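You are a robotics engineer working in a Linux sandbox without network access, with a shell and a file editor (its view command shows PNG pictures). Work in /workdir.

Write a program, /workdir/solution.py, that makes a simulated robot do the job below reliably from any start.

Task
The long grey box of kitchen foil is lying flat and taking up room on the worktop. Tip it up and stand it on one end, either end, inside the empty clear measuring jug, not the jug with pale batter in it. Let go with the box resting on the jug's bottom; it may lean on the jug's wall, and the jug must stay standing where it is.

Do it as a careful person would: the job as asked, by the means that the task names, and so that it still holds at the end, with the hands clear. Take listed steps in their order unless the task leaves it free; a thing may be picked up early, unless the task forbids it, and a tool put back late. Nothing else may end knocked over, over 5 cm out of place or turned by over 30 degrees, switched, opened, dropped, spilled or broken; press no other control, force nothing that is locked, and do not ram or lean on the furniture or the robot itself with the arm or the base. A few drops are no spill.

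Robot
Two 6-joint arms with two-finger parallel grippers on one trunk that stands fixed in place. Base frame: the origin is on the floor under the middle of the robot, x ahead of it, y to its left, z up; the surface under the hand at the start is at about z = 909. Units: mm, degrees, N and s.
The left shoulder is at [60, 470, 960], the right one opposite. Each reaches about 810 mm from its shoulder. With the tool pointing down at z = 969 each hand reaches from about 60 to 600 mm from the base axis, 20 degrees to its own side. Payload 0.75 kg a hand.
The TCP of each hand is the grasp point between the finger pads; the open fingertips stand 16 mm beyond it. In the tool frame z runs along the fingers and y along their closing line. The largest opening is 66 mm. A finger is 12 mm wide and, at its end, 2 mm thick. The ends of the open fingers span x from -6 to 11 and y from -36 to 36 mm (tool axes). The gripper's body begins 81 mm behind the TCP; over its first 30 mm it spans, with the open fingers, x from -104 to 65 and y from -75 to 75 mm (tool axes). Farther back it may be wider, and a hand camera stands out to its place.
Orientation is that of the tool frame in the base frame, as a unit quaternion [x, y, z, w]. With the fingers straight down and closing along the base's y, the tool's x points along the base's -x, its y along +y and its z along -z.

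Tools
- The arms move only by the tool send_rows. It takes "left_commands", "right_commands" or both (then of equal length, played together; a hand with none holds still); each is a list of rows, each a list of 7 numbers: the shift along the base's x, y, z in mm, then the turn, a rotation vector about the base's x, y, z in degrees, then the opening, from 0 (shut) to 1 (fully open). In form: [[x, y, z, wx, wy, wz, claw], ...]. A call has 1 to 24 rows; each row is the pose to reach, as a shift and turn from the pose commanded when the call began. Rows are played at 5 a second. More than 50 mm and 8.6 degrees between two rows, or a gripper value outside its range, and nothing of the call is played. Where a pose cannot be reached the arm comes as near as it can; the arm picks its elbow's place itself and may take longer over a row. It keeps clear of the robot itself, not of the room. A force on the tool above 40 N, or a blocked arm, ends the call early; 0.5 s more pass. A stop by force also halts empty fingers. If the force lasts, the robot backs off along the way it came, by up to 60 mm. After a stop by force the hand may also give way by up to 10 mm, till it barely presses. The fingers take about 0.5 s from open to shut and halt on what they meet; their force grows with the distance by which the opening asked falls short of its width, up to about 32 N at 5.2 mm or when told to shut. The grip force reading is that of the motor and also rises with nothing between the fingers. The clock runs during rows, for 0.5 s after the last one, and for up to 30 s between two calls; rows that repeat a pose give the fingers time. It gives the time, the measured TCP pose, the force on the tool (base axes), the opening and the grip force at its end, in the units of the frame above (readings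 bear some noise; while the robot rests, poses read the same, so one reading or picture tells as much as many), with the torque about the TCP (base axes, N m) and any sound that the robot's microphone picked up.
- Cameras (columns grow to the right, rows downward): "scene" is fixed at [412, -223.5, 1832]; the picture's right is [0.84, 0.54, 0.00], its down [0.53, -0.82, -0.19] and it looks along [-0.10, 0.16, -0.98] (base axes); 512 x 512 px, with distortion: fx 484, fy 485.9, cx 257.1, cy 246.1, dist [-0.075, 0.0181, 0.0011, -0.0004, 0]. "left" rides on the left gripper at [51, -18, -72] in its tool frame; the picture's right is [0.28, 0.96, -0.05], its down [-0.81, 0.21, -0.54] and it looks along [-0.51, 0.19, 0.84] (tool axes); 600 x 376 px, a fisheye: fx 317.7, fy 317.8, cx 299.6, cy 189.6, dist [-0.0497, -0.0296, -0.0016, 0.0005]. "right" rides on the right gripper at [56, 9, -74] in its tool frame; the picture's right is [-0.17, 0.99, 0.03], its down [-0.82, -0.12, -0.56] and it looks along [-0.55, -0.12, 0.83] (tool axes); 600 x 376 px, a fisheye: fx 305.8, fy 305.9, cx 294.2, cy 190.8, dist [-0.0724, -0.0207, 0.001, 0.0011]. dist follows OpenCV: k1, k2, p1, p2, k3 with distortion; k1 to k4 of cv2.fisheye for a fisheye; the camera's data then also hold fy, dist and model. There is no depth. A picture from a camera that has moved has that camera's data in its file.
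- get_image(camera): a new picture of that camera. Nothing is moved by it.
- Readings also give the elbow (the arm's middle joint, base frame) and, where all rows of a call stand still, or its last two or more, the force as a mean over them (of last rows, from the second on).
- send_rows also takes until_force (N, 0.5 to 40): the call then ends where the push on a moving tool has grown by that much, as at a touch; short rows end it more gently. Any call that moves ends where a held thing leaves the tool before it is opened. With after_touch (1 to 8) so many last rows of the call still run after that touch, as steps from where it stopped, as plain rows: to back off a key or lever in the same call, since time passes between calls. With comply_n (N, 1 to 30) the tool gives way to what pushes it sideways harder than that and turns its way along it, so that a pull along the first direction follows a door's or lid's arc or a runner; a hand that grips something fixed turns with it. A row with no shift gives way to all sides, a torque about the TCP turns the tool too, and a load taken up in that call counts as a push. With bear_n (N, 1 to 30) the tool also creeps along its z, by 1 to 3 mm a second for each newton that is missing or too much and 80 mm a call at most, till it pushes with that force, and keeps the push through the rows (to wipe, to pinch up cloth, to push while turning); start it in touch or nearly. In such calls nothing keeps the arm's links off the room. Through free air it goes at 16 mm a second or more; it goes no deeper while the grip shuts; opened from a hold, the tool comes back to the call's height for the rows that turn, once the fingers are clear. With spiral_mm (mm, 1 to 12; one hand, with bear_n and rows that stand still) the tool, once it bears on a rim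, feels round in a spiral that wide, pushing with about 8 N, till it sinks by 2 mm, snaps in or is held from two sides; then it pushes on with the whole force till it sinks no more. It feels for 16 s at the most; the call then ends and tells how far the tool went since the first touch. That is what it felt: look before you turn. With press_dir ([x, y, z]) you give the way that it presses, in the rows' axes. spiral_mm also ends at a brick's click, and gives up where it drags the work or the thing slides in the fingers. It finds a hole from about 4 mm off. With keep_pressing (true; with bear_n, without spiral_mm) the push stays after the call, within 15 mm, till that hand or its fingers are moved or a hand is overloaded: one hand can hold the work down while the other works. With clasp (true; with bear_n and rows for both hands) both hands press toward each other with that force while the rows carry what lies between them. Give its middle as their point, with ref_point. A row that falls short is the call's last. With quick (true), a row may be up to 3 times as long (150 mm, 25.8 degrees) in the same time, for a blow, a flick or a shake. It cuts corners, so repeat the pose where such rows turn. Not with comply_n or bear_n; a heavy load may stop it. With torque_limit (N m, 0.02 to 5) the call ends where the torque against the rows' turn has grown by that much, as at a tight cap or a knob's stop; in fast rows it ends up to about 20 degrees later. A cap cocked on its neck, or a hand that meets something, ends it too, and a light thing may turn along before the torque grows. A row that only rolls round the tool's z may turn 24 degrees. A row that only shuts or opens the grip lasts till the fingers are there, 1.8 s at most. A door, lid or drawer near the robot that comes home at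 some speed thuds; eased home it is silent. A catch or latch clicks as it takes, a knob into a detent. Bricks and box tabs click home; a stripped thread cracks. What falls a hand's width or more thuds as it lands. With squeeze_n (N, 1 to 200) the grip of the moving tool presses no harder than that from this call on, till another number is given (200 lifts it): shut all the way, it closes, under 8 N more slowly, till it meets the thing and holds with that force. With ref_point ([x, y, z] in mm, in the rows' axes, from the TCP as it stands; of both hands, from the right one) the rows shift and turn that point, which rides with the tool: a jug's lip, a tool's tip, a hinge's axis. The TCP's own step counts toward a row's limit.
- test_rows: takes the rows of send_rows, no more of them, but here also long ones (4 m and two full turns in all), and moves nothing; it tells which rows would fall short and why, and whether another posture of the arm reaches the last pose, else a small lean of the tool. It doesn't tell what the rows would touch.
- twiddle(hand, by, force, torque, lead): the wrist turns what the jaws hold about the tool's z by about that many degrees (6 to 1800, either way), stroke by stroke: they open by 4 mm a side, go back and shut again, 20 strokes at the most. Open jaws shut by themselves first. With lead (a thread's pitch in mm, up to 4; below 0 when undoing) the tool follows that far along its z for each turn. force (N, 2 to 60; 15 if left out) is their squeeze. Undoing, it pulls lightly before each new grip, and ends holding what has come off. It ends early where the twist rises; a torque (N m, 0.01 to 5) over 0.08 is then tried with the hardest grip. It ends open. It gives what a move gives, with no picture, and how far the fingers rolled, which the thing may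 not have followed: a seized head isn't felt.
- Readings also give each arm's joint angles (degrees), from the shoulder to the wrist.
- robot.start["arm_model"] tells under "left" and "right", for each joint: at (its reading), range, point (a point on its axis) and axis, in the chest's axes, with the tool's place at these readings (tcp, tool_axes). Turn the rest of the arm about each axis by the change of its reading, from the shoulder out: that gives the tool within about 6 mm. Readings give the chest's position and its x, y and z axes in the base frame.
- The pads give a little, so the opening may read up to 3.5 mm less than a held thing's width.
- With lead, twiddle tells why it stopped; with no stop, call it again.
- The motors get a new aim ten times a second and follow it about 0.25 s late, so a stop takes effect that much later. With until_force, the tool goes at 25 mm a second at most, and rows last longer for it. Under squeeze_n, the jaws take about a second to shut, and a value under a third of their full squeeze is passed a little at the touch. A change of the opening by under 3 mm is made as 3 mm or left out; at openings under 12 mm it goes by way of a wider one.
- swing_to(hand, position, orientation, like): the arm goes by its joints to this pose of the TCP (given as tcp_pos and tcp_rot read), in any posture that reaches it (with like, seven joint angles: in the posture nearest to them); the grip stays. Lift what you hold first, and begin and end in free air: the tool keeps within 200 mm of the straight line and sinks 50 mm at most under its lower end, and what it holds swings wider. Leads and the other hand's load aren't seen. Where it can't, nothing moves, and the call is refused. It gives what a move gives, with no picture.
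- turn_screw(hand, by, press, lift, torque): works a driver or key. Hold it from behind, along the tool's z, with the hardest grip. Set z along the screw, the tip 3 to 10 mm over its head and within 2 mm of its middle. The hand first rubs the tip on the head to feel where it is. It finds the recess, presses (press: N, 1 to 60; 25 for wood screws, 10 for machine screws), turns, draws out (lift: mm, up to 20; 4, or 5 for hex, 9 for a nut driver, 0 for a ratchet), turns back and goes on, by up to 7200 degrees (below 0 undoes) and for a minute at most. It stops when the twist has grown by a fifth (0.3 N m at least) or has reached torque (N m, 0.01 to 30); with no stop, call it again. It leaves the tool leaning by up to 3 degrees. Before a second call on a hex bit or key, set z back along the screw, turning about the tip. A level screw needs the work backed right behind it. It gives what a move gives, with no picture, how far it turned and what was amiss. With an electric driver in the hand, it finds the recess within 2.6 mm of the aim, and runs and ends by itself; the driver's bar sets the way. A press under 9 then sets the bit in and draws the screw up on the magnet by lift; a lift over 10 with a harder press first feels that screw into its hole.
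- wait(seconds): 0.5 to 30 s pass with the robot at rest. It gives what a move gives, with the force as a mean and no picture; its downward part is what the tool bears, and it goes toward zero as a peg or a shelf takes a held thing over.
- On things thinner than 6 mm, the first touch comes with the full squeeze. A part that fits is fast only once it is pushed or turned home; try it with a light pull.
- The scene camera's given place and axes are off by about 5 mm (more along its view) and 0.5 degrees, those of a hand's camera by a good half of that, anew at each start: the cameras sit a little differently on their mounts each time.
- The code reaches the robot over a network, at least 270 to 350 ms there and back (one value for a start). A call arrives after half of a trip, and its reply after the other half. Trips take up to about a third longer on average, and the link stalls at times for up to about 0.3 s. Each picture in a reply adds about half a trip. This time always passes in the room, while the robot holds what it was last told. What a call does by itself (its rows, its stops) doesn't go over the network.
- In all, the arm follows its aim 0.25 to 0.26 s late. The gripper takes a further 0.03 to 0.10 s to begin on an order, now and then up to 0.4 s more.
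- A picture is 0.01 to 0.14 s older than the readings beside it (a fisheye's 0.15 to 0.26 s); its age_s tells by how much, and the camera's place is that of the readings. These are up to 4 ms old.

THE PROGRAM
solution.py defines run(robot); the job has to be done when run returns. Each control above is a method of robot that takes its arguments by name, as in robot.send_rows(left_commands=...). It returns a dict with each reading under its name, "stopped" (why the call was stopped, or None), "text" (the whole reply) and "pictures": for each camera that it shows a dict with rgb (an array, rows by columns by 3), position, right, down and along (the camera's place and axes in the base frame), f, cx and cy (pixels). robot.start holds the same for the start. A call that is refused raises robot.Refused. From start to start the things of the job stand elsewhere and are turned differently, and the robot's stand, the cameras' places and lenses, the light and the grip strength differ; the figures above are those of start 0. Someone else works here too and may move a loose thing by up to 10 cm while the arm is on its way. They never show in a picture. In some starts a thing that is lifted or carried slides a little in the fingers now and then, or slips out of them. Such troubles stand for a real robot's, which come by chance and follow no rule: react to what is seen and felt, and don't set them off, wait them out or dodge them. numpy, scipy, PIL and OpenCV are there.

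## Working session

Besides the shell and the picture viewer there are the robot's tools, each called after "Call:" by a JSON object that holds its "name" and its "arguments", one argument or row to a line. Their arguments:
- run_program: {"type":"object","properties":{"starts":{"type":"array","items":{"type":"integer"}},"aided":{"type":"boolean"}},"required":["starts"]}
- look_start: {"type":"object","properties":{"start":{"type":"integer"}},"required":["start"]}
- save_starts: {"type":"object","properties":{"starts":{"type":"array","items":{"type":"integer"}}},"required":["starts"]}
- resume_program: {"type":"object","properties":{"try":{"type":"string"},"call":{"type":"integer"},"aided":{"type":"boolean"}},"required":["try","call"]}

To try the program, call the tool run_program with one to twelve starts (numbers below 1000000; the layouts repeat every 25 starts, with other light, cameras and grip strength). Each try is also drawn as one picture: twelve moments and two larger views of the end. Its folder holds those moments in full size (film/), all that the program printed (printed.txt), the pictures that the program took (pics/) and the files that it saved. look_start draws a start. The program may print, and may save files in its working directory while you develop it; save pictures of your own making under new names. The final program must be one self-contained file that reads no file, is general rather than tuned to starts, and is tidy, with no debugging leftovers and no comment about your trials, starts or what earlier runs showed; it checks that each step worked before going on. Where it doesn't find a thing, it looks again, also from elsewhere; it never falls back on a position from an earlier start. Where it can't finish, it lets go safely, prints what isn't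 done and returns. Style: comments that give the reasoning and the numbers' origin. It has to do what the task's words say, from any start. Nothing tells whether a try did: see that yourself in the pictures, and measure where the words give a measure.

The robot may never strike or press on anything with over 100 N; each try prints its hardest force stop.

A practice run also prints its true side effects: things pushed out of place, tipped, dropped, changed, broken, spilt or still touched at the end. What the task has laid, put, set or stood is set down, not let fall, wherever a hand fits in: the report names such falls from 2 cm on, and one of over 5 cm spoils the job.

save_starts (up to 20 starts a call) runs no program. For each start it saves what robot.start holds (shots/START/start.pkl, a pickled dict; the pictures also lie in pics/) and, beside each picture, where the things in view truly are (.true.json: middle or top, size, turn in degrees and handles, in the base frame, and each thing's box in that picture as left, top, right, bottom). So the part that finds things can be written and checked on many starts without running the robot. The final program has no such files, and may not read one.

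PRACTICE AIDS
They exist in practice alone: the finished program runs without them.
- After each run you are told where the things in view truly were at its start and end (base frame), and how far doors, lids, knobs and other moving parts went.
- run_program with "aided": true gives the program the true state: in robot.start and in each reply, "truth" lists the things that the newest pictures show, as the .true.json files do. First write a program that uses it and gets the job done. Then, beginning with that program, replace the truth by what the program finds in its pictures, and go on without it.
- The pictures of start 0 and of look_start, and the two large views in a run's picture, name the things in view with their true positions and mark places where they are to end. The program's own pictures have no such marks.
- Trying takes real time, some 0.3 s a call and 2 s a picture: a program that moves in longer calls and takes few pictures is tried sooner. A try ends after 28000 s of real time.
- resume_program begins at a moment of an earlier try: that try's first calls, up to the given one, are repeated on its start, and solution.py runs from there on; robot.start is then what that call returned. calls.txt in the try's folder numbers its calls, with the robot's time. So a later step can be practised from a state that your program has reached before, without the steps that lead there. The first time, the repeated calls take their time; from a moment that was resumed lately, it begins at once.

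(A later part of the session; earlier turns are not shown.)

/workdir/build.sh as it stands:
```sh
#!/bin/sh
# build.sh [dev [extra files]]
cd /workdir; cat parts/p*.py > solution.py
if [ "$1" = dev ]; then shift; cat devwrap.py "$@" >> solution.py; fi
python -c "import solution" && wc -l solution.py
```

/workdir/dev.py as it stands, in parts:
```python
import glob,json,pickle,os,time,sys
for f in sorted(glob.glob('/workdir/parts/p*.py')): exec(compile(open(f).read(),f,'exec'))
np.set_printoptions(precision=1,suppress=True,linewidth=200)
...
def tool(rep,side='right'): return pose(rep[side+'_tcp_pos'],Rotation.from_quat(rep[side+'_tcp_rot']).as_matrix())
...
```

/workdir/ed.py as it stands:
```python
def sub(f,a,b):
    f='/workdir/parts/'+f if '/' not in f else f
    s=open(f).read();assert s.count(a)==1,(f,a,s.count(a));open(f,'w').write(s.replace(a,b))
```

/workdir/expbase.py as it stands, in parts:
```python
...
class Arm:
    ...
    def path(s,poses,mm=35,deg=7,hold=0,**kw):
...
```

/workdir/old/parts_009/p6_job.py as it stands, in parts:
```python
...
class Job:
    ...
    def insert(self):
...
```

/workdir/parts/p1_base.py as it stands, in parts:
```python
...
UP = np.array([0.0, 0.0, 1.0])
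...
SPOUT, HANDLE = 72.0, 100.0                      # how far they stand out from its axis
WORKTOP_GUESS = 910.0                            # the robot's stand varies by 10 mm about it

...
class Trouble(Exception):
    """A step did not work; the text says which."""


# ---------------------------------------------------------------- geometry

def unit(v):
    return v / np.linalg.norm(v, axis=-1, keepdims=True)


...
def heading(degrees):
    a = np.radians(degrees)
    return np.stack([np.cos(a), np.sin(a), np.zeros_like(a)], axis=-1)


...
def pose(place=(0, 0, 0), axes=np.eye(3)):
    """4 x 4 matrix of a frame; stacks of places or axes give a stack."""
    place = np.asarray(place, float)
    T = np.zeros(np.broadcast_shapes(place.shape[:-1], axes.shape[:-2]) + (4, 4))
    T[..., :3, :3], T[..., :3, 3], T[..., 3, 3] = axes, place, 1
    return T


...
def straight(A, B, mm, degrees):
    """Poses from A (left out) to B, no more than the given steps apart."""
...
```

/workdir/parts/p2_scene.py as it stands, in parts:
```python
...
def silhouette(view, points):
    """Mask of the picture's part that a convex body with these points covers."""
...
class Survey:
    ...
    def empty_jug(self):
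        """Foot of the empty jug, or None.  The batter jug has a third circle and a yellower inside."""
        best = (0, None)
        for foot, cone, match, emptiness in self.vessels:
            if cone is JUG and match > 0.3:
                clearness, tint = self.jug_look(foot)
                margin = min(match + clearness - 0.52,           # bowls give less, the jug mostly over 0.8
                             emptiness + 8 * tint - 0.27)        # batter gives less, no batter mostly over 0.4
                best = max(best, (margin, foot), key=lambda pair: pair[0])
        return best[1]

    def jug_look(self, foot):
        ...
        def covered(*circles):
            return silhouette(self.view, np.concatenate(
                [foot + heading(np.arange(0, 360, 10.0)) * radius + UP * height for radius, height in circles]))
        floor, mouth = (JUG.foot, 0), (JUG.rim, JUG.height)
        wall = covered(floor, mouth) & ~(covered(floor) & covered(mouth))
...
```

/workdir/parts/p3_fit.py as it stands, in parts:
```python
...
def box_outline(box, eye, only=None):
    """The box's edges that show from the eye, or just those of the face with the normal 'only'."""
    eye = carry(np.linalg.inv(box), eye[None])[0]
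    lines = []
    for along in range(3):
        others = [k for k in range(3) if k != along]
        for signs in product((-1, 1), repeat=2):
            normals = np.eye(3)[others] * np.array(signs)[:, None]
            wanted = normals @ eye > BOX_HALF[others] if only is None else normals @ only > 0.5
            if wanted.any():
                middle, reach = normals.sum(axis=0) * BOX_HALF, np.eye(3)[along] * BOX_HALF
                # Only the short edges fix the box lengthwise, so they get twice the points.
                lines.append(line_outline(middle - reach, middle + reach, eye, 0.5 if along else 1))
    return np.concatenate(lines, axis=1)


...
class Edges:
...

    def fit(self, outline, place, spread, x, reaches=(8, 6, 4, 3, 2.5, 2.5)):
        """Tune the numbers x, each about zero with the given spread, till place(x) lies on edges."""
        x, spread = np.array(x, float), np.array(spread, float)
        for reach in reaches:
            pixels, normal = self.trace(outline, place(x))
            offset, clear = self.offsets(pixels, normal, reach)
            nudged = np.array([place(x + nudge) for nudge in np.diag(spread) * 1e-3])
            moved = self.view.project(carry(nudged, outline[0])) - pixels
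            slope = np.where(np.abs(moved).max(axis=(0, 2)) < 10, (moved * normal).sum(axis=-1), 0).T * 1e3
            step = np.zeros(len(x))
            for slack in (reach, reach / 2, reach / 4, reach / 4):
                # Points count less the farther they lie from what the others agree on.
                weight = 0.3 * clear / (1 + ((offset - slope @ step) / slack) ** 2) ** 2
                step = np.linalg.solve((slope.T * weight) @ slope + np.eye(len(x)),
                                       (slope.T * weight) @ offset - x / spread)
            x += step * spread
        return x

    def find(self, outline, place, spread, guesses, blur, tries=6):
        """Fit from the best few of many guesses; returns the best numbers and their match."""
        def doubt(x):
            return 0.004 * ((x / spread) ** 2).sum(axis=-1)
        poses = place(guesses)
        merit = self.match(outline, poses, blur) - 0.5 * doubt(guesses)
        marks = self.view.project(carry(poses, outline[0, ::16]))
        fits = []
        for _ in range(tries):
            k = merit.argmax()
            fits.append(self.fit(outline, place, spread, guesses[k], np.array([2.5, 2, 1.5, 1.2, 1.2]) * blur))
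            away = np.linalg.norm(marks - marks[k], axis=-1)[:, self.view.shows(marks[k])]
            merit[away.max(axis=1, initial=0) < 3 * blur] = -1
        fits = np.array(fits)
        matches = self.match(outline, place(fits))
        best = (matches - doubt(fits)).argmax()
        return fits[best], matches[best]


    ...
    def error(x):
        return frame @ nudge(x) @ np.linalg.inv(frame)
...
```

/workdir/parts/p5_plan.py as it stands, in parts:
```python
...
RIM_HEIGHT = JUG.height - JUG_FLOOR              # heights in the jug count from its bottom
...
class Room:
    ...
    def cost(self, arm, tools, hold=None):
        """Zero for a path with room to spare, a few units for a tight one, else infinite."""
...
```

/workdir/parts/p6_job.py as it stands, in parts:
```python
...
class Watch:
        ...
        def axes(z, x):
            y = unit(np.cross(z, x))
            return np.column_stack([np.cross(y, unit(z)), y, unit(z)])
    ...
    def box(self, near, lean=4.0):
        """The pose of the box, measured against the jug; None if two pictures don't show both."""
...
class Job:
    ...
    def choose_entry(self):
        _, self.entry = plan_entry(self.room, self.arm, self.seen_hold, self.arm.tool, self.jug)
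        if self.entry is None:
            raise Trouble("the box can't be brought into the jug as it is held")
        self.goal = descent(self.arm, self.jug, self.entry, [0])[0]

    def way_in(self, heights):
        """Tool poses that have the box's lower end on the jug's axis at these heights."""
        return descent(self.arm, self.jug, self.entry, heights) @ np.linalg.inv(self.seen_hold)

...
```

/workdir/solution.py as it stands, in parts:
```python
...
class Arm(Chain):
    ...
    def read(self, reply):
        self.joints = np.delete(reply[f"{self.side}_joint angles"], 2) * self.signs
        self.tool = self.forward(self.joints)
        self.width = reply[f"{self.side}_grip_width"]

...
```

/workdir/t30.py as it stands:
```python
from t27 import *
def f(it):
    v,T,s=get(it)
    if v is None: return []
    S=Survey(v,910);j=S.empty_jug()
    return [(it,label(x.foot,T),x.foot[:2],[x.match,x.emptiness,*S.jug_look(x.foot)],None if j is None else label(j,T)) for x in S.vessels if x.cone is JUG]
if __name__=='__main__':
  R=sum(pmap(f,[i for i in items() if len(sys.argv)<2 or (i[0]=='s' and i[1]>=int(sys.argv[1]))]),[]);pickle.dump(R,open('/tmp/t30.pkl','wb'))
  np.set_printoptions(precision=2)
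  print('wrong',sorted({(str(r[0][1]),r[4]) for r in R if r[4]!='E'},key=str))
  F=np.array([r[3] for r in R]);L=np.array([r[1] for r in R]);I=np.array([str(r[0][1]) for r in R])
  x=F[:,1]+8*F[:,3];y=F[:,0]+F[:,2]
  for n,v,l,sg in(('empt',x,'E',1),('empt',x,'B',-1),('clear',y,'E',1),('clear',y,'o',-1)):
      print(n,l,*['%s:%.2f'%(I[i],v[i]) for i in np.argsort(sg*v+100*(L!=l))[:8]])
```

```bash
cd /workdir; ./build.sh; awk 'length>108{print FILENAME":"FNR": "length": "$0}' parts/p*.py; python -m pyflakes solution.py 2>&1 | head; python -m pycodestyle --max-line-length=110 solution.py 2>&1 | head -5; grep -n -i "trial\|earlier\|start \|runs\b\|debug\|open(\|pickle\|truth" solution.py; python - <<'E'
import ast,re,collections
s=open('/workdir/solution.py').read();t=ast.parse(s)
names=[n.name for n in ast.walk(t) if isinstance(n,(ast.FunctionDef,ast.ClassDef))]+[n.id for n in ast.walk(t) if isinstance(n,ast.Name) and isinstance(n.ctx,ast.Store)]+[n.attr for n in ast.walk(t) if isinstance(n,ast.Attribute) and isinstance(n.ctx,ast.Store)]
used={n.id for n in ast.walk(t) if isinstance(n,ast.Name) and isinstance(n.ctx,ast.Load)}|{n.attr for n in ast.walk(t) if isinstance(n,ast.Attribute) and isinstance(n.ctx,ast.Load)}
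print('unused',set(names)-used)
for f in ast.walk(t):
    if isinstance(f,ast.FunctionDef):
        u={n.id for n in ast.walk(f) if isinstance(n,ast.Name) and isinstance(n.ctx,ast.Load)}
        d={a.arg for a in f.args.args}|{n.id for n in ast.walk(f) if isinstance(n,ast.Name) and isinstance(n.ctx,ast.Store)}
        if d-u-{'_','self'}:print(f.name,d-u-{'_'})
E
```

```text
1381 solution.py
parts/p2_scene.py:99: 110:         """Pose and contrast (0 to 1) of the best grey bar of the box's size with this share of it in view."""
parts/p2_scene.py:183: 110:             # Faint circles are mostly grain or shadow: they count only till two jugs and a tumbler are found.
parts/p2_scene.py:196: 111:                              emptiness + 8 * tint - 0.27)        # batter gives less, no batter mostly over 0.4
parts/p2_scene.py:208: 112:                 [foot + heading(np.arange(0, 360, 10.0)) * radius + UP * height for radius, height in circles]))
parts/p3_fit.py:131: 111:             fits.append(self.fit(outline, place, spread, guesses[k], np.array([2.5, 2, 1.5, 1.2, 1.2]) * blur))
parts/p3_fit.py:198: 112: JUG_MATCH = 0.39                                 # a jug gives 0.45 to 0.65, grain and clutter mostly under 0.35
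parts/p3_fit.py:225: 112:             best = max(best, (contrast - apart(box, survey.view.pose)[0] / 2000, box), key=lambda pair: pair[0])
parts/p3_fit.py:243: 109:             # From the side the empty jug's inside has nearly its wall's hue: batter is yellower, rice bluer.
parts/p3_fit.py:245: 110:                 best = max(best, (match + clearness, np.append(foot[:2], survey.z)), key=lambda pair: pair[0])
parts/p5_plan.py:41: 112:         if np.linalg.norm(shift) < 30:           # the cameras differ by no more: beyond that, the box has moved
parts/p5_plan.py:135: 110:         across = np.concatenate([tool[None], straight(tool, before, 25, 6), straight(before, down[0], 25, 6)])
parts/p6_job.py:32: 110:         return pose(eye, axes(self.jug + self.AIM * UP - eye, -UP) @ axes(sight, (1, 0, 0)).T) @ pose(-camera)
parts/p6_job.py:84: 110:         """Find the jug and map the worktop; returns the box.  The hands seek what the scene camera misses."""
parts/p6_job.py:105: 113:         """Look at the box from this far before the grasp; returns a new plan and how far off the old one was."""
parts/p6_job.py:195: 109:             if height > RIM_HEIGHT and self.room.cost(self.arm, self.way_in(np.linspace(height, 0, 10))) > 2:
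python3.13: No module named pyflakes
python3.13: No module named pycodestyle
496:        """Keep only the edges of what has come into view since an earlier picture.
unused {'_', 'run'}
```

```bash
cd /workdir && cp -r parts old/parts_025 && cat > /tmp/e1.py <<'E'
import sys,re,glob; sys.path.insert(0,'/workdir')
from ed import sub
sub('p1_base.py','''    """A step did not work; the text says which."""

''','''    """A step did not work; the text says which."""


def better(best, merit, item):
    """The (merit, item) pair with the higher merit."""
    return (merit, item) if merit > best[0] else best

''')
sub('p1_base.py',"WORKTOP_GUESS = 910.0                            # the robot's stand varies by 10 mm about it",
 "WORKTOP_GUESS = 910.0                            # nominal, good to 10 mm; the hand's camera measures it")
for f in glob.glob('/workdir/parts/p*.py'):
    s=open(f).read();s=re.sub(r'max\(best, \((.*)\), key=lambda pair: pair\[0\]\)',r'better(best, \1)',s);open(f,'w').write(s)
sub('p2_scene.py','''"""Pose and contrast (0 to 1) of the best grey bar of the box's size with this share of it in view."""''','''"""Pose and contrast (0 to 1) of the best grey bar of the box's size with this share in view."""''')
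sub('p2_scene.py',"# Faint circles are mostly grain or shadow: they count only till two jugs and a tumbler are found.","# Faint circles are mostly grain or shadow: they count only if a jug or tumbler is missing.")
sub('p2_scene.py',"# bowls give less, the jug mostly over 0.8","# bowls give less, the jug about 1.2")
sub('p2_scene.py',"# batter gives less, no batter mostly over 0.4","# batter gives less, none about 0.7")
sub('p2_scene.py','''            return silhouette(self.view, np.concatenate(
                [foot + heading(np.arange(0, 360, 10.0)) * radius + UP * height for radius, height in circles]))
''','''            ring = heading(np.arange(0, 360, 10.0))
            return silhouette(self.view, np.concatenate([foot + ring * r + UP * z for r, z in circles]))
''')
sub('p3_fit.py','''        fits = []
        for _ in range(tries):
            k = merit.argmax()
            fits.append(self.fit(outline, place, spread, guesses[k], np.array([2.5, 2, 1.5, 1.2, 1.2]) * blur))
''','''        fits, reaches = [], np.array([2.5, 2, 1.5, 1.2, 1.2]) * blur
        for _ in range(tries):
            k = merit.argmax()
            fits.append(self.fit(outline, place, spread, guesses[k], reaches))
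''')
sub('p3_fit.py',"def fit(self, outline, place, spread, x, reaches=(8, 6, 4, 3, 2.5, 2.5)):","def fit(self, outline, place, spread, x, reaches):")
sub('p3_fit.py',"# a jug gives 0.45 to 0.65, grain and clutter mostly under 0.35","# a jug gives 0.45 to 0.65, grain and clutter about 0.3")
sub('p3_fit.py',"# From the side the empty jug's inside has nearly its wall's hue: batter is yellower, rice bluer.","# From the side, an empty jug's inside has its wall's hue: batter is yellower, rice bluer.")
sub('p5_plan.py',"# the cameras differ by no more: beyond that, the box has moved","# the cameras differ by less: else the box has moved")
sub('p5_plan.py','''        across = np.concatenate([tool[None], straight(tool, before, 25, 6), straight(before, down[0], 25, 6)])
''','''        across = np.concatenate([tool[None], straight(tool, before, 25, 6),
                                 straight(before, down[0], 25, 6)])
''')
sub('p6_job.py','''        return pose(eye, axes(self.jug + self.AIM * UP - eye, -UP) @ axes(sight, (1, 0, 0)).T) @ pose(-camera)
''','''        wanted = axes(self.jug + self.AIM * UP - eye, -UP)
        return pose(eye, wanted @ axes(sight, (1, 0, 0)).T) @ pose(-camera)
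''')
sub('p6_job.py','''"""Find the jug and map the worktop; returns the box.  The hands seek what the scene camera misses."""''','''"""Find the jug and map the worktop; returns the box."""''')
sub('p6_job.py','''        else:
            others = [''','''        else:
            # The hands' cameras seek what the scene camera misses.
            others = [''')
sub('p6_job.py','''"""Look at the box from this far before the grasp; returns a new plan and how far off the old one was."""''','''"""Look at the box from this far before the grasp; returns a new plan and the old one's error."""''')
sub('p6_job.py','''            if height > RIM_HEIGHT and self.room.cost(self.arm, self.way_in(np.linspace(height, 0, 10))) > 2:
                self.choose_entry()
''','''            down = self.way_in(np.linspace(height, 0, 10))
            if height > RIM_HEIGHT and self.room.cost(self.arm, down) > 2:
                self.choose_entry()              # the measured hold has made the way down tight
''')
E
python /tmp/e1.py; ./build.sh; awk 'length>108{print FNR": "length": "$0}' solution.py; grep -n "better(" solution.py; python t30.py 150 | head -1; python t12.py 2 025 | tail -1; sed -n '/def vessels/,/def heights/p' solution.py
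```

```text
1390 solution.py
40:def better(best, merit, item):
277:                best = better(best, rise, (normal, 5.0 * k))
383:                best = better(best, margin, foot)
668:            best = better(best, contrast - apart(box, survey.view.pose)[0] / 2000, box)
688:                best = better(best, match + clearness, np.append(foot[:2], survey.z))
wrong []
none 0.0 fetch 0.15
    def vessels(self):
        """The clear vessels: rim and foot circles on one axis, with wood showing through."""
        step = 2.0
        wood, points, seen = self.flat(self.wood, 30, step)
        through = (ndimage.uniform_filter(wood * seen, 22)
                   / np.maximum(ndimage.uniform_filter(seen * 1.0, 22), 0.05))
        possible = (through > 0.7) & (self.inset(points) > 0)
        rim, foot = self.ring_match(JUG.rim - 1, JUG.height, step), self.ring_match(JUG.foot - 0.5, 0, step)
        batter = self.ring_match(BATTER.rim, BATTER.height, step)
        rings = np.array([[rim, np.maximum(foot, batter)],
                          [self.ring_match(TUMBLER.rim, TUMBLER.height, step),
                           self.ring_match(TUMBLER.foot, 5, step)]])
        # One good circle alone may be a plate or a bowl, so the weaker one counts more.
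        matches = (0.7 * rings.min(axis=1) + 0.3 * rings.max(axis=1)) * possible
        matches[1] -= 0.04                       # small circles match more often by chance
        found = []
        while matches.max() > 0.2:
            kind, i, j = np.unravel_index(matches.argmax(), matches.shape)
            cone, place = (JUG, TUMBLER)[kind], np.array([*points[i, j, :2], self.z])
            away = np.linalg.norm(points[..., :2] - place[:2], axis=-1)
            # From straight above, the foot's circle and the batter's are one: neither then wins.
            emptiness = (rim + foot)[away < 9].max() - (rim + batter)[away < 9].max()
            # Faint circles are mostly grain or shadow: they count only if a jug or tumbler is missing.
            if matches[kind, i, j] > 0.3 or sum(v.cone is cone for v in found) < (2, 1)[kind]:
                found.append(Vessel(place, cone, matches[kind, i, j], emptiness))
            matches[0][away < cone.rim + JUG.foot], matches[1][away < cone.rim + TUMBLER.rim + 20] = 0, 0
        return found

    def empty_jug(self):
        """Foot of the empty jug, or None.  The batter jug has a third circle and a yellower inside."""
        best = (0, None)
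        for foot, cone, match, emptiness in self.vessels:
            if cone is JUG and match > 0.3:
                clearness, tint = self.jug_look(foot)
                margin = min(match + clearness - 0.52,           # bowls give less, the jug about 1.2
                             emptiness + 8 * tint - 0.27)        # batter gives less, none about 0.7
                best = better(best, margin, foot)
        return best[1]

    def jug_look(self, foot):
        """How much a place looks like a clear jug (at most 1), and the hue of its inside against its wall.

        Such a jug dims the wood wherever the view passes its wall, and its inside is
        smooth, unlike that of a bowl of rice.  The hue is about +0.05, with batter -0.035.
        """
        def covered(*circles):
            ring = heading(np.arange(0, 360, 10.0))
            return silhouette(self.view, np.concatenate([foot + ring * r + UP * z for r, z in circles]))
        floor, mouth = (JUG.foot, 0), (JUG.rim, JUG.height)
        wall = covered(floor, mouth) & ~(covered(floor) & covered(mouth))
        near = ndimage.binary_dilation(covered(floor, mouth), iterations=4) & self.wood
        inside = covered((BATTER.rim - 5, BATTER.height))
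        around = covered((JUG.foot + 5, 0), (JUG.rim + 5, JUG.height)) & self.wood
        around &= ~covered(floor, (BATTER.rim + 4, BATTER.height))
        if min((wall & near).sum(), (near & ~wall).sum(), inside.sum(), around.sum()) < 50:
            return -1.0, 0.0
        rough = np.median(np.abs(self.view.light - cv2.GaussianBlur(self.view.light, (0, 0), 2))[inside])
        hue = self.blue / 2 - self.green
        return (-np.corrcoef(self.light[near], wall[near])[0, 1] - 6 * rough,
                np.median(hue[inside]) - hue[around].mean())

    def heights(self, step, jug, box, margin):
```

Call:
{"name": "run_program", "arguments": {
  "starts": [200,226,252,304,330,357,383,410,437,465,492,519]
}}

```text
start 200: the program ran to its end; ended at 128 s after 75 calls; force stops 0; side effects: none; picture: runs/026_start200/film.png
truly, at the start (base frame, mm): kitchen foil box middle [429.0, -262.0, 931.0], turned 80.0 degrees; measuring jug top [422.0, 51.0, 913.0], turned 90.0 degrees; measuring jug middle [422.0, 65.0, 981.0], turned 90.0 degrees; tumbler middle [552.0, -219.0, 958.0], turned 112.0 degrees; batter jug middle [591.0, -380.0, 981.0], turned -90.0 degrees; stock cubes box middle [421.0, -494.0, 934.0], turned 53.0 degrees; orange half middle [573.0, -102.0, 926.0], turned 137.0 degrees; dessert spoon middle [591.0, 114.0, 915.0], turned 54.0 degrees; orange half middle [604.0, 18.0, 926.0], turned 44.0 degrees; rice bowl middle [544.0, 268.0, 934.0], turned 93.0 degrees; waffle iron switch middle [721.0, -412.0, 929.0], slid to -0.0 (shut 0.0, open 2.0); preparation unit top drawer middle [471.0, 280.0, 761.0], slid to 0.0 (shut 0.0, open 420.0)
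truly, at the end (base frame, mm): kitchen foil box middle [422.0, 52.0, 1033.0], turned -64.0 degrees; measuring jug top [422.0, 51.0, 913.0], turned 90.0 degrees; stock cubes box middle [421.0, -494.0, 934.0], turned 53.0 degrees; rice bowl middle [544.0, 268.0, 934.0], turned 93.0 degrees; empty drink can middle [180.0, -879.0, 963.0], turned 130.0 degrees; cereal bowl middle [632.0, 440.0, 940.0], turned 90.0 degrees; batter jug middle [591.0, -380.0, 981.0], turned -90.0 degrees; side plate middle [620.0, -650.0, 921.0], turned 90.0 degrees; empty drink can middle [90.0, -879.0, 963.0], turned 90.0 degrees; strawberry middle [576.0, -849.0, 930.0], turned 61.0 degrees
truly, parts that move: waffle iron switch slides from 0 (shut) to 2 (open) mm: -0 at the start, -0 to -0 on the way, -0 at the end; preparation unit top drawer slides from 0 (shut) to 420 (open) mm: 0 at the start, 0 to 0 on the way, 0 at the end; waffle iron lid turns from 0 (shut) to 102 (open) degrees: -0 at the start, -0 to -0 on the way, -0 at the end
Setback: the box is no longer where it was
Done: the foil box stands in the empty jug.

start 226: the program ran to its end; ended at 83 s after 47 calls; force stops 0; side effects: none; picture: runs/026_start226/film.png
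truly, at the start (base frame, mm): kitchen foil box middle [491.0, -300.0, 937.0], turned 85.0 degrees; measuring jug top [492.0, -9.0, 918.0], turned 89.0 degrees; measuring jug middle [492.0, 5.0, 987.0], turned 89.0 degrees; tumbler middle [588.0, -248.0, 967.0], turned 70.0 degrees; stock cubes box middle [477.0, -548.0, 939.0], turned 117.0 degrees; dessert spoon middle [659.0, 96.0, 920.0], turned 77.0 degrees; batter jug middle [653.0, -443.0, 987.0], turned -91.0 degrees; orange half middle [663.0, -39.0, 932.0], turned 87.0 degrees
truly, at the end (base frame, mm): kitchen foil box middle [488.0, -6.0, 1038.0], turned 99.0 degrees; measuring jug top [492.0, -9.0, 918.0], turned 89.0 degrees; stock cubes box middle [477.0, -548.0, 939.0], turned 117.0 degrees; empty drink can middle [232.0, -934.0, 970.0], turned 129.0 degrees; batter jug middle [653.0, -443.0, 987.0], turned -91.0 degrees; empty drink can middle [142.0, -932.0, 970.0], turned 89.0 degrees
truly, parts that move: waffle iron switch slides from 0 (shut) to 2 (open) mm: -0 at the start, -0 to -0 on the way, -0 at the end; waffle iron lid turns from 0 (shut) to 102 (open) degrees: -0 at the start, -0 to -0 on the way, -0 at the end; preparation unit top drawer slides from 0 (shut) to 420 (open) mm: 0 at the start, 0 to 0 on the way, 0 at the end
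Done: the foil box stands in the empty jug.

start 252: the program ran to its end; ended at 104 s after 59 calls; force stops 0; side effects: none; picture: runs/026_start252/film.png
truly, at the start (base frame, mm): kitchen foil box middle [426.0, -270.0, 936.0], turned 71.0 degrees; measuring jug top [474.0, 26.0, 918.0], turned 84.0 degrees; measuring jug middle [475.0, 41.0, 986.0], turned 84.0 degrees; orange half middle [587.0, -108.0, 931.0], turned 47.0 degrees; stock cubes box middle [406.0, -511.0, 939.0], turned 108.0 degrees; tumbler middle [609.0, -274.0, 962.0], turned 35.0 degrees; dessert spoon middle [650.0, 127.0, 920.0], turned 72.0 degrees; batter jug middle [594.0, -420.0, 986.0], turned -96.0 degrees; orange half middle [670.0, -23.0, 931.0], turned 114.0 degrees
truly, at the end (base frame, mm): kitchen foil box middle [473.0, 21.0, 1038.0], turned -7.0 degrees; measuring jug top [474.0, 26.0, 918.0], turned 84.0 degrees; stock cubes box middle [406.0, -511.0, 939.0], turned 108.0 degrees; batter jug middle [594.0, -420.0, 986.0], turned -96.0 degrees; empty drink can middle [131.0, -871.0, 969.0], turned 124.0 degrees; side plate middle [594.0, -692.0, 925.0], turned 84.0 degrees; empty drink can middle [42.0, -861.0, 969.0], turned 84.0 degrees; strawberry middle [528.0, -885.0, 935.0], turned 55.0 degrees; rice bowl middle [646.0, 253.0, 939.0], turned 100.0 degrees
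truly, parts that move: waffle iron switch slides from 0 (shut) to 2 (open) mm: -0 at the start, -0 to -0 on the way, -0 at the end; bowl cupboard left door turns from 0 (shut) to 100 (open) degrees: 0 at the start, 0 to 0 on the way, 0 at the end; preparation unit top drawer slides from 0 (shut) to 420 (open) mm: 0 at the start, 0 to 0 on the way, 0 at the end
Setback: the box is no longer where it was
Done: the foil box stands in the empty jug.

start 304: the program ran to its end; ended at 79 s after 46 calls; force stops 0; side effects: none; picture: runs/026_start304/film.png
truly, at the start (base frame, mm): kitchen foil box middle [460.0, -142.0, 936.0], turned 95.0 degrees; measuring jug top [444.0, 149.0, 918.0], turned 95.0 degrees; measuring jug middle [443.0, 164.0, 986.0], turned 95.0 degrees; orange half middle [563.0, 120.0, 931.0], turned 89.0 degrees; dessert spoon middle [603.0, 229.0, 920.0], turned 81.0 degrees; stock cubes box middle [489.0, -393.0, 939.0], turned 99.0 degrees; orange half middle [643.0, 61.0, 931.0], turned 97.0 degrees; tumbler middle [651.0, -57.0, 967.0], turned 50.0 degrees; rice bowl middle [549.0, 378.0, 939.0], turned 50.0 degrees; batter jug middle [654.0, -263.0, 986.0], turned -85.0 degrees
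truly, at the end (base frame, mm): kitchen foil box middle [447.0, 147.0, 1038.0], turned -143.0 degrees; measuring jug top [444.0, 149.0, 918.0], turned 95.0 degrees; empty drink can middle [293.0, -799.0, 975.0], turned 135.0 degrees; empty drink can middle [203.0, -808.0, 975.0], turned 95.0 degrees; rice bowl middle [549.0, 378.0, 939.0], turned 50.0 degrees; stock cubes box middle [489.0, -393.0, 939.0], turned 99.0 degrees; cereal bowl middle [617.0, 557.0, 946.0], turned 95.0 degrees; measuring jug middle [443.0, 164.0, 986.0], turned 95.0 degrees; dessert spoon middle [603.0, 229.0, 920.0], turned 81.0 degrees; preparation unit top drawer middle [472.0, 382.0, 766.0], slid to 0.0 (shut 0.0, open 420.0)
truly, parts that move: preparation unit top drawer slides from 0 (shut) to 420 (open) mm: 0 at the start, 0 to 0 on the way, 0 at the end; waffle iron switch slides from 0 (shut) to 2 (open) mm: -0 at the start, -0 to -0 on the way, -0 at the end; waffle iron lid turns from 0 (shut) to 102 (open) degrees: -0 at the start, -0 to -0 on the way, -0 at the end
Done: the foil box stands in the empty jug.

start 330: the program ran to its end; ended at 84 s after 50 calls; force stops 0; side effects: none; picture: runs/026_start330/film.png
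truly, at the start (base frame, mm): kitchen foil box middle [501.0, -170.0, 933.0], turned 69.0 degrees; measuring jug top [512.0, 115.0, 915.0], turned 89.0 degrees; measuring jug middle [512.0, 130.0, 983.0], turned 89.0 degrees; tumbler middle [637.0, -139.0, 959.0], turned 141.0 degrees; stock cubes box middle [508.0, -436.0, 936.0], turned 116.0 degrees; batter jug middle [670.0, -319.0, 983.0], turned -91.0 degrees; orange half middle [636.0, 106.0, 928.0], turned 124.0 degrees; dessert spoon middle [680.0, 182.0, 917.0], turned 72.0 degrees
truly, at the end (base frame, mm): kitchen foil box middle [512.0, 115.0, 1035.0], turned 30.0 degrees; measuring jug top [512.0, 115.0, 915.0], turned 89.0 degrees; empty drink can middle [248.0, -809.0, 968.0], turned 129.0 degrees; empty drink can middle [158.0, -806.0, 968.0], turned 89.0 degrees; stock cubes box middle [508.0, -436.0, 936.0], turned 116.0 degrees; rice bowl middle [632.0, 367.0, 936.0], turned 102.0 degrees; measuring jug middle [512.0, 130.0, 983.0], turned 89.0 degrees
truly, parts that move: waffle iron switch slides from 0 (shut) to 2 (open) mm: -0 at the start, -0 to -0 on the way, -0 at the end; preparation unit top drawer slides from 0 (shut) to 420 (open) mm: 0 at the start, 0 to 0 on the way, 0 at the end
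Done: the foil box stands in the empty jug.

start 357: the program ran to its end; ended at 85 s after 49 calls; force stops 0; side effects: none; picture: runs/026_start357/film.png
truly, at the start (base frame, mm): kitchen foil box middle [498.0, -228.0, 939.0], turned 79.0 degrees; measuring jug top [467.0, 69.0, 921.0], turned 97.0 degrees; measuring jug middle [466.0, 84.0, 989.0], turned 97.0 degrees; orange half middle [581.0, -39.0, 934.0], turned 150.0 degrees; tumbler middle [633.0, -121.0, 963.0], turned 78.0 degrees; rice bowl middle [546.0, 319.0, 942.0], turned 61.0 degrees; stock cubes box middle [541.0, -467.0, 942.0], turned 64.0 degrees; dessert spoon middle [645.0, 214.0, 923.0], turned 122.0 degrees; orange half middle [654.0, 73.0, 934.0], turned 136.0 degrees; batter jug middle [688.0, -337.0, 989.0], turned -83.0 degrees
truly, at the end (base frame, mm): kitchen foil box middle [472.0, 69.0, 1041.0], turned 113.0 degrees; measuring jug top [467.0, 69.0, 921.0], turned 97.0 degrees; stock cubes box middle [541.0, -467.0, 942.0], turned 64.0 degrees; rice bowl middle [546.0, 319.0, 942.0], turned 61.0 degrees; empty drink can middle [341.0, -883.0, 972.0], turned 137.0 degrees; empty drink can middle [252.0, -894.0, 972.0], turned 97.0 degrees; cereal bowl middle [629.0, 482.0, 948.0], turned 97.0 degrees
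truly, parts that move: waffle iron switch slides from 0 (shut) to 2 (open) mm: -0 at the start, -0 to -0 on the way, -0 at the end; preparation unit top drawer slides from 0 (shut) to 420 (open) mm: 0 at the start, 0 to 0 on the way, 0 at the end
Done: the foil box stands in the empty jug.

start 383: the program ran to its end; ended at 123 s after 68 calls; force stops 0; side effects: none; picture: runs/026_start383/film.png
truly, at the start (base frame, mm): kitchen foil box middle [483.0, -174.0, 926.0], turned 106.0 degrees; measuring jug top [453.0, 131.0, 907.0], turned 94.0 degrees; measuring jug middle [452.0, 146.0, 976.0], turned 94.0 degrees; dessert spoon middle [592.0, 231.0, 909.0], turned 69.0 degrees; tumbler middle [588.0, -122.0, 952.0], turned 130.0 degrees; orange half middle [632.0, 131.0, 921.0], turned 63.0 degrees; stock cubes box middle [492.0, -422.0, 928.0], turned 94.0 degrees; rice bowl middle [583.0, 348.0, 929.0], turned 122.0 degrees; orange half middle [659.0, 46.0, 921.0], turned 66.0 degrees
truly, at the end (base frame, mm): kitchen foil box middle [448.0, 137.0, 1027.0], turned -52.0 degrees; empty drink can middle [275.0, -812.0, 965.0], turned 134.0 degrees; empty drink can middle [185.0, -818.0, 965.0], turned 94.0 degrees; stock cubes box middle [492.0, -422.0, 928.0], turned 94.0 degrees; rice bowl middle [583.0, 348.0, 929.0], turned 122.0 degrees; cereal bowl middle [637.0, 534.0, 935.0], turned 94.0 degrees; measuring jug middle [452.0, 146.0, 976.0], turned 94.0 degrees; dessert spoon middle [592.0, 231.0, 909.0], turned 69.0 degrees
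truly, parts that move: waffle iron switch slides from 0 (shut) to 2 (open) mm: -0 at the start, -0 to -0 on the way, -0 at the end; waffle iron lid turns from 0 (shut) to 102 (open) degrees: -0 at the start, -0 to -0 on the way, -0 at the end; bowl cupboard left door turns from 0 (shut) to 100 (open) degrees: 0 at the start, 0 to 0 on the way, 0 at the end; preparation unit top drawer slides from 0 (shut) to 420 (open) mm: 0 at the start, 0 to 0 on the way, 0 at the end
Done: the foil box stands in the empty jug.

start 410: the program ran to its end; ended at 83 s after 48 calls; force stops 0; side effects: none; picture: runs/026_start410/film.png
truly, at the start (base frame, mm): kitchen foil box middle [471.0, -214.0, 937.0], turned 80.0 degrees; measuring jug top [471.0, 89.0, 918.0], turned 88.0 degrees; measuring jug middle [471.0, 103.0, 987.0], turned 88.0 degrees; orange half middle [573.0, -21.0, 932.0], turned 120.0 degrees; orange half middle [601.0, 97.0, 932.0], turned 49.0 degrees; rice bowl middle [574.0, 316.0, 940.0], turned 122.0 degrees; stock cubes box middle [452.0, -458.0, 939.0], turned 83.0 degrees; dessert spoon middle [685.0, 212.0, 920.0], turned 100.0 degrees
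truly, at the end (base frame, mm): kitchen foil box middle [472.0, 90.0, 1038.0], turned 122.0 degrees; stock cubes box middle [452.0, -458.0, 939.0], turned 83.0 degrees; empty drink can middle [206.0, -834.0, 969.0], turned 128.0 degrees; empty drink can middle [116.0, -832.0, 969.0], turned 88.0 degrees; rice bowl middle [574.0, 316.0, 940.0], turned 122.0 degrees; cereal bowl middle [692.0, 473.0, 946.0], turned 88.0 degrees; side plate middle [652.0, -616.0, 926.0], turned 88.0 degrees; measuring jug middle [471.0, 103.0, 987.0], turned 88.0 degrees; strawberry middle [603.0, -815.0, 935.0], turned 60.0 degrees
truly, parts that move: waffle iron switch slides from 0 (shut) to 2 (open) mm: -0 at the start, -0 to -0 on the way, -0 at the end; waffle iron lid turns from 0 (shut) to 102 (open) degrees: -0 at the start, -0 to -0 on the way, -0 at the end; preparation unit top drawer slides from 0 (shut) to 420 (open) mm: 0 at the start, 0 to 0 on the way, 0 at the end
Done: the foil box stands in the empty jug.

start 437: the program ran to its end; ended at 81 s after 46 calls; force stops 0; side effects: none; picture: runs/026_start437/film.png
truly, at the start (base frame, mm): kitchen foil box middle [467.0, -183.0, 937.0], turned 73.0 degrees; measuring jug top [476.0, 125.0, 918.0], turned 90.0 degrees; empty drink can middle [242.0, -807.0, 970.0], turned 130.0 degrees; empty drink can middle [152.0, -807.0, 970.0], turned 90.0 degrees; measuring jug middle [476.0, 139.0, 987.0], turned 90.0 degrees; bread bin lid middle [263.0, -1021.0, 1031.0], turned to -0.0 degrees (shut 0.0, open 78.0); orange half middle [593.0, -4.0, 932.0], turned 92.0 degrees; dessert spoon middle [602.0, 242.0, 920.0], turned 97.0 degrees; stock cubes box middle [480.0, -413.0, 939.0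], turned 137.0 degrees; orange half middle [664.0, 126.0, 932.0], turned 42.0 degrees; strawberry middle [638.0, -774.0, 935.0], turned 62.0 degrees
truly, at the end (base frame, mm): kitchen foil box middle [479.0, 125.0, 1038.0], turned 122.0 degrees; measuring jug top [476.0, 125.0, 918.0], turned 90.0 degrees; empty drink can middle [242.0, -807.0, 970.0], turned 130.0 degrees; stock cubes box middle [480.0, -413.0, 939.0], turned 137.0 degrees; empty drink can middle [152.0, -807.0, 970.0], turned 90.0 degrees; rice bowl middle [605.0, 378.0, 939.0], turned 116.0 degrees; measuring jug middle [476.0, 139.0, 987.0], turned 90.0 degrees; dessert spoon middle [602.0, 242.0, 920.0], turned 97.0 degrees; cereal bowl middle [683.0, 516.0, 946.0], turned 90.0 degrees; strawberry middle [638.0, -774.0, 935.0], turned 62.0 degrees; side plate middle [680.0, -574.0, 926.0], turned 90.0 degrees
truly, parts that move: bread bin lid turns from 0 (shut) to 78 (open) degrees: -0 at the start, -0 to -0 on the way, -0 at the end; waffle iron switch slides from 0 (shut) to 2 (open) mm: -0 at the start, -0 to -0 on the way, -0 at the end; preparation unit top drawer slides from 0 (shut) to 420 (open) mm: 0 at the start, 0 to 0 on the way, 0 at the end
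Done: the foil box stands in the empty jug.

start 465: the program ran to its end; ended at 33 s after 19 calls; force stops 0; side effects: none; picture: runs/026_start465/film.png
truly, at the start (base frame, mm): kitchen foil box middle [509.0, -239.0, 933.0], turned 91.0 degrees; measuring jug top [488.0, 68.0, 914.0], turned 96.0 degrees; measuring jug middle [486.0, 83.0, 983.0], turned 96.0 degrees; dessert spoon middle [658.0, 147.0, 916.0], turned 97.0 degrees; tumbler middle [689.0, -184.0, 960.0], turned 84.0 degrees; orange half middle [669.0, 71.0, 928.0], turned 101.0 degrees; stock cubes box middle [560.0, -483.0, 935.0], turned 96.0 degrees; rice bowl middle [615.0, 284.0, 936.0], turned 127.0 degrees; batter jug middle [704.0, -341.0, 983.0], turned -84.0 degrees
truly, at the end (base frame, mm): kitchen foil box middle [590.0, -218.0, 933.0], turned 90.0 degrees; measuring jug top [488.0, 68.0, 914.0], turned 96.0 degrees; stock cubes box middle [560.0, -483.0, 935.0], turned 96.0 degrees; empty drink can middle [351.0, -882.0, 969.0], turned 136.0 degrees; empty drink can middle [261.0, -892.0, 969.0], turned 96.0 degrees; cereal bowl middle [654.0, 479.0, 942.0], turned 96.0 degrees; rice bowl middle [615.0, 284.0, 936.0], turned 127.0 degrees
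truly, parts that move: waffle iron switch slides from 0 (shut) to 2 (open) mm: -0 at the start, -0 to -0 on the way, -0 at the end
Setback: the box is no longer where it was
Setback: no hand can take the box from where it is to the jug
Setback: no hand can take the box from where it is to the jug
Setback: no hand can take the box from where it is to the jug
Setback: no hand can take the box from where it is to the jug
Setback: no hand can take the box from where it is to the jug
Setback: no hand can take the box from where it is to the jug
Setback: no hand can take the box from where it is to the jug
Not done: the foil box is not seen standing in the empty jug.

start 492: the program ran to its end; ended at 84 s after 49 calls; force stops 0; side effects: none; picture: runs/026_start492/film.png
truly, at the start (base frame, mm): kitchen foil box middle [459.0, -311.0, 935.0], turned 73.0 degrees; measuring jug top [504.0, -8.0, 916.0], turned 83.0 degrees; measuring jug middle [506.0, 7.0, 985.0], turned 83.0 degrees; orange half middle [618.0, -181.0, 930.0], turned 126.0 degrees; stock cubes box middle [427.0, -551.0, 937.0], turned 92.0 degrees; batter jug middle [623.0, -454.0, 985.0], turned -97.0 degrees
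truly, at the end (base frame, mm): kitchen foil box middle [505.0, -5.0, 1036.0], turned 106.0 degrees; stock cubes box middle [427.0, -551.0, 937.0], turned 92.0 degrees; batter jug middle [623.0, -454.0, 985.0], turned -97.0 degrees; empty drink can middle [157.0, -903.0, 969.0], turned 123.0 degrees; side plate middle [621.0, -726.0, 924.0], turned 83.0 degrees; empty drink can middle [68.0, -893.0, 969.0], turned 83.0 degrees
truly, parts that move: waffle iron switch slides from 0 (shut) to 2 (open) mm: -0 at the start, -0 to -0 on the way, -0 at the end; waffle iron lid turns from 0 (shut) to 102 (open) degrees: -0 at the start, -0 to -0 on the way, -0 at the end; preparation unit top drawer slides from 0 (shut) to 420 (open) mm: 0 at the start, 0 to 0 on the way, 0 at the end
Done: the foil box stands in the empty jug.

start 519: the program ran to its end; ended at 83 s after 47 calls; force stops 0; side effects: none; picture: runs/026_start519/film.png
truly, at the start (base frame, mm): kitchen foil box middle [524.0, -296.0, 926.0], turned 87.0 degrees; measuring jug top [535.0, 13.0, 907.0], turned 87.0 degrees; empty drink can middle [240.0, -901.0, 964.0], turned 127.0 degrees; empty drink can middle [151.0, -895.0, 964.0], turned 87.0 degrees; measuring jug middle [536.0, 28.0, 976.0], turned 87.0 degrees; bread bin lid middle [248.0, -1112.0, 1028.0], turned to -0.0 degrees (shut 0.0, open 78.0); stock cubes box middle [507.0, -549.0, 928.0], turned 57.0 degrees; dessert spoon middle [697.0, 106.0, 909.0], turned 89.0 degrees; strawberry middle [637.0, -894.0, 925.0], turned 58.0 degrees; orange half middle [658.0, -141.0, 921.0], turned 51.0 degrees
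truly, at the end (base frame, mm): kitchen foil box middle [536.0, 14.0, 1028.0], turned -25.0 degrees; measuring jug top [535.0, 13.0, 907.0], turned 87.0 degrees; stock cubes box middle [507.0, -549.0, 928.0], turned 57.0 degrees; empty drink can middle [240.0, -901.0, 964.0], turned 127.0 degrees; empty drink can middle [151.0, -895.0, 964.0], turned 87.0 degrees
truly, parts that move: bread bin lid turns from 0 (shut) to 78 (open) degrees: -0 at the start, -0 to -0 on the way, -0 at the end; waffle iron switch slides from 0 (shut) to 2 (open) mm: -0 at the start, -0 to -0 on the way, -0 at the end; bowl cupboard left door turns from 0 (shut) to 100 (open) degrees: 0 at the start, 0 to 0 on the way, 0 at the end; preparation unit top drawer slides from 0 (shut) to 420 (open) mm: 0 at the start, 0 to 0 on the way, 0 at the end
Done: the foil box stands in the empty jug.
```

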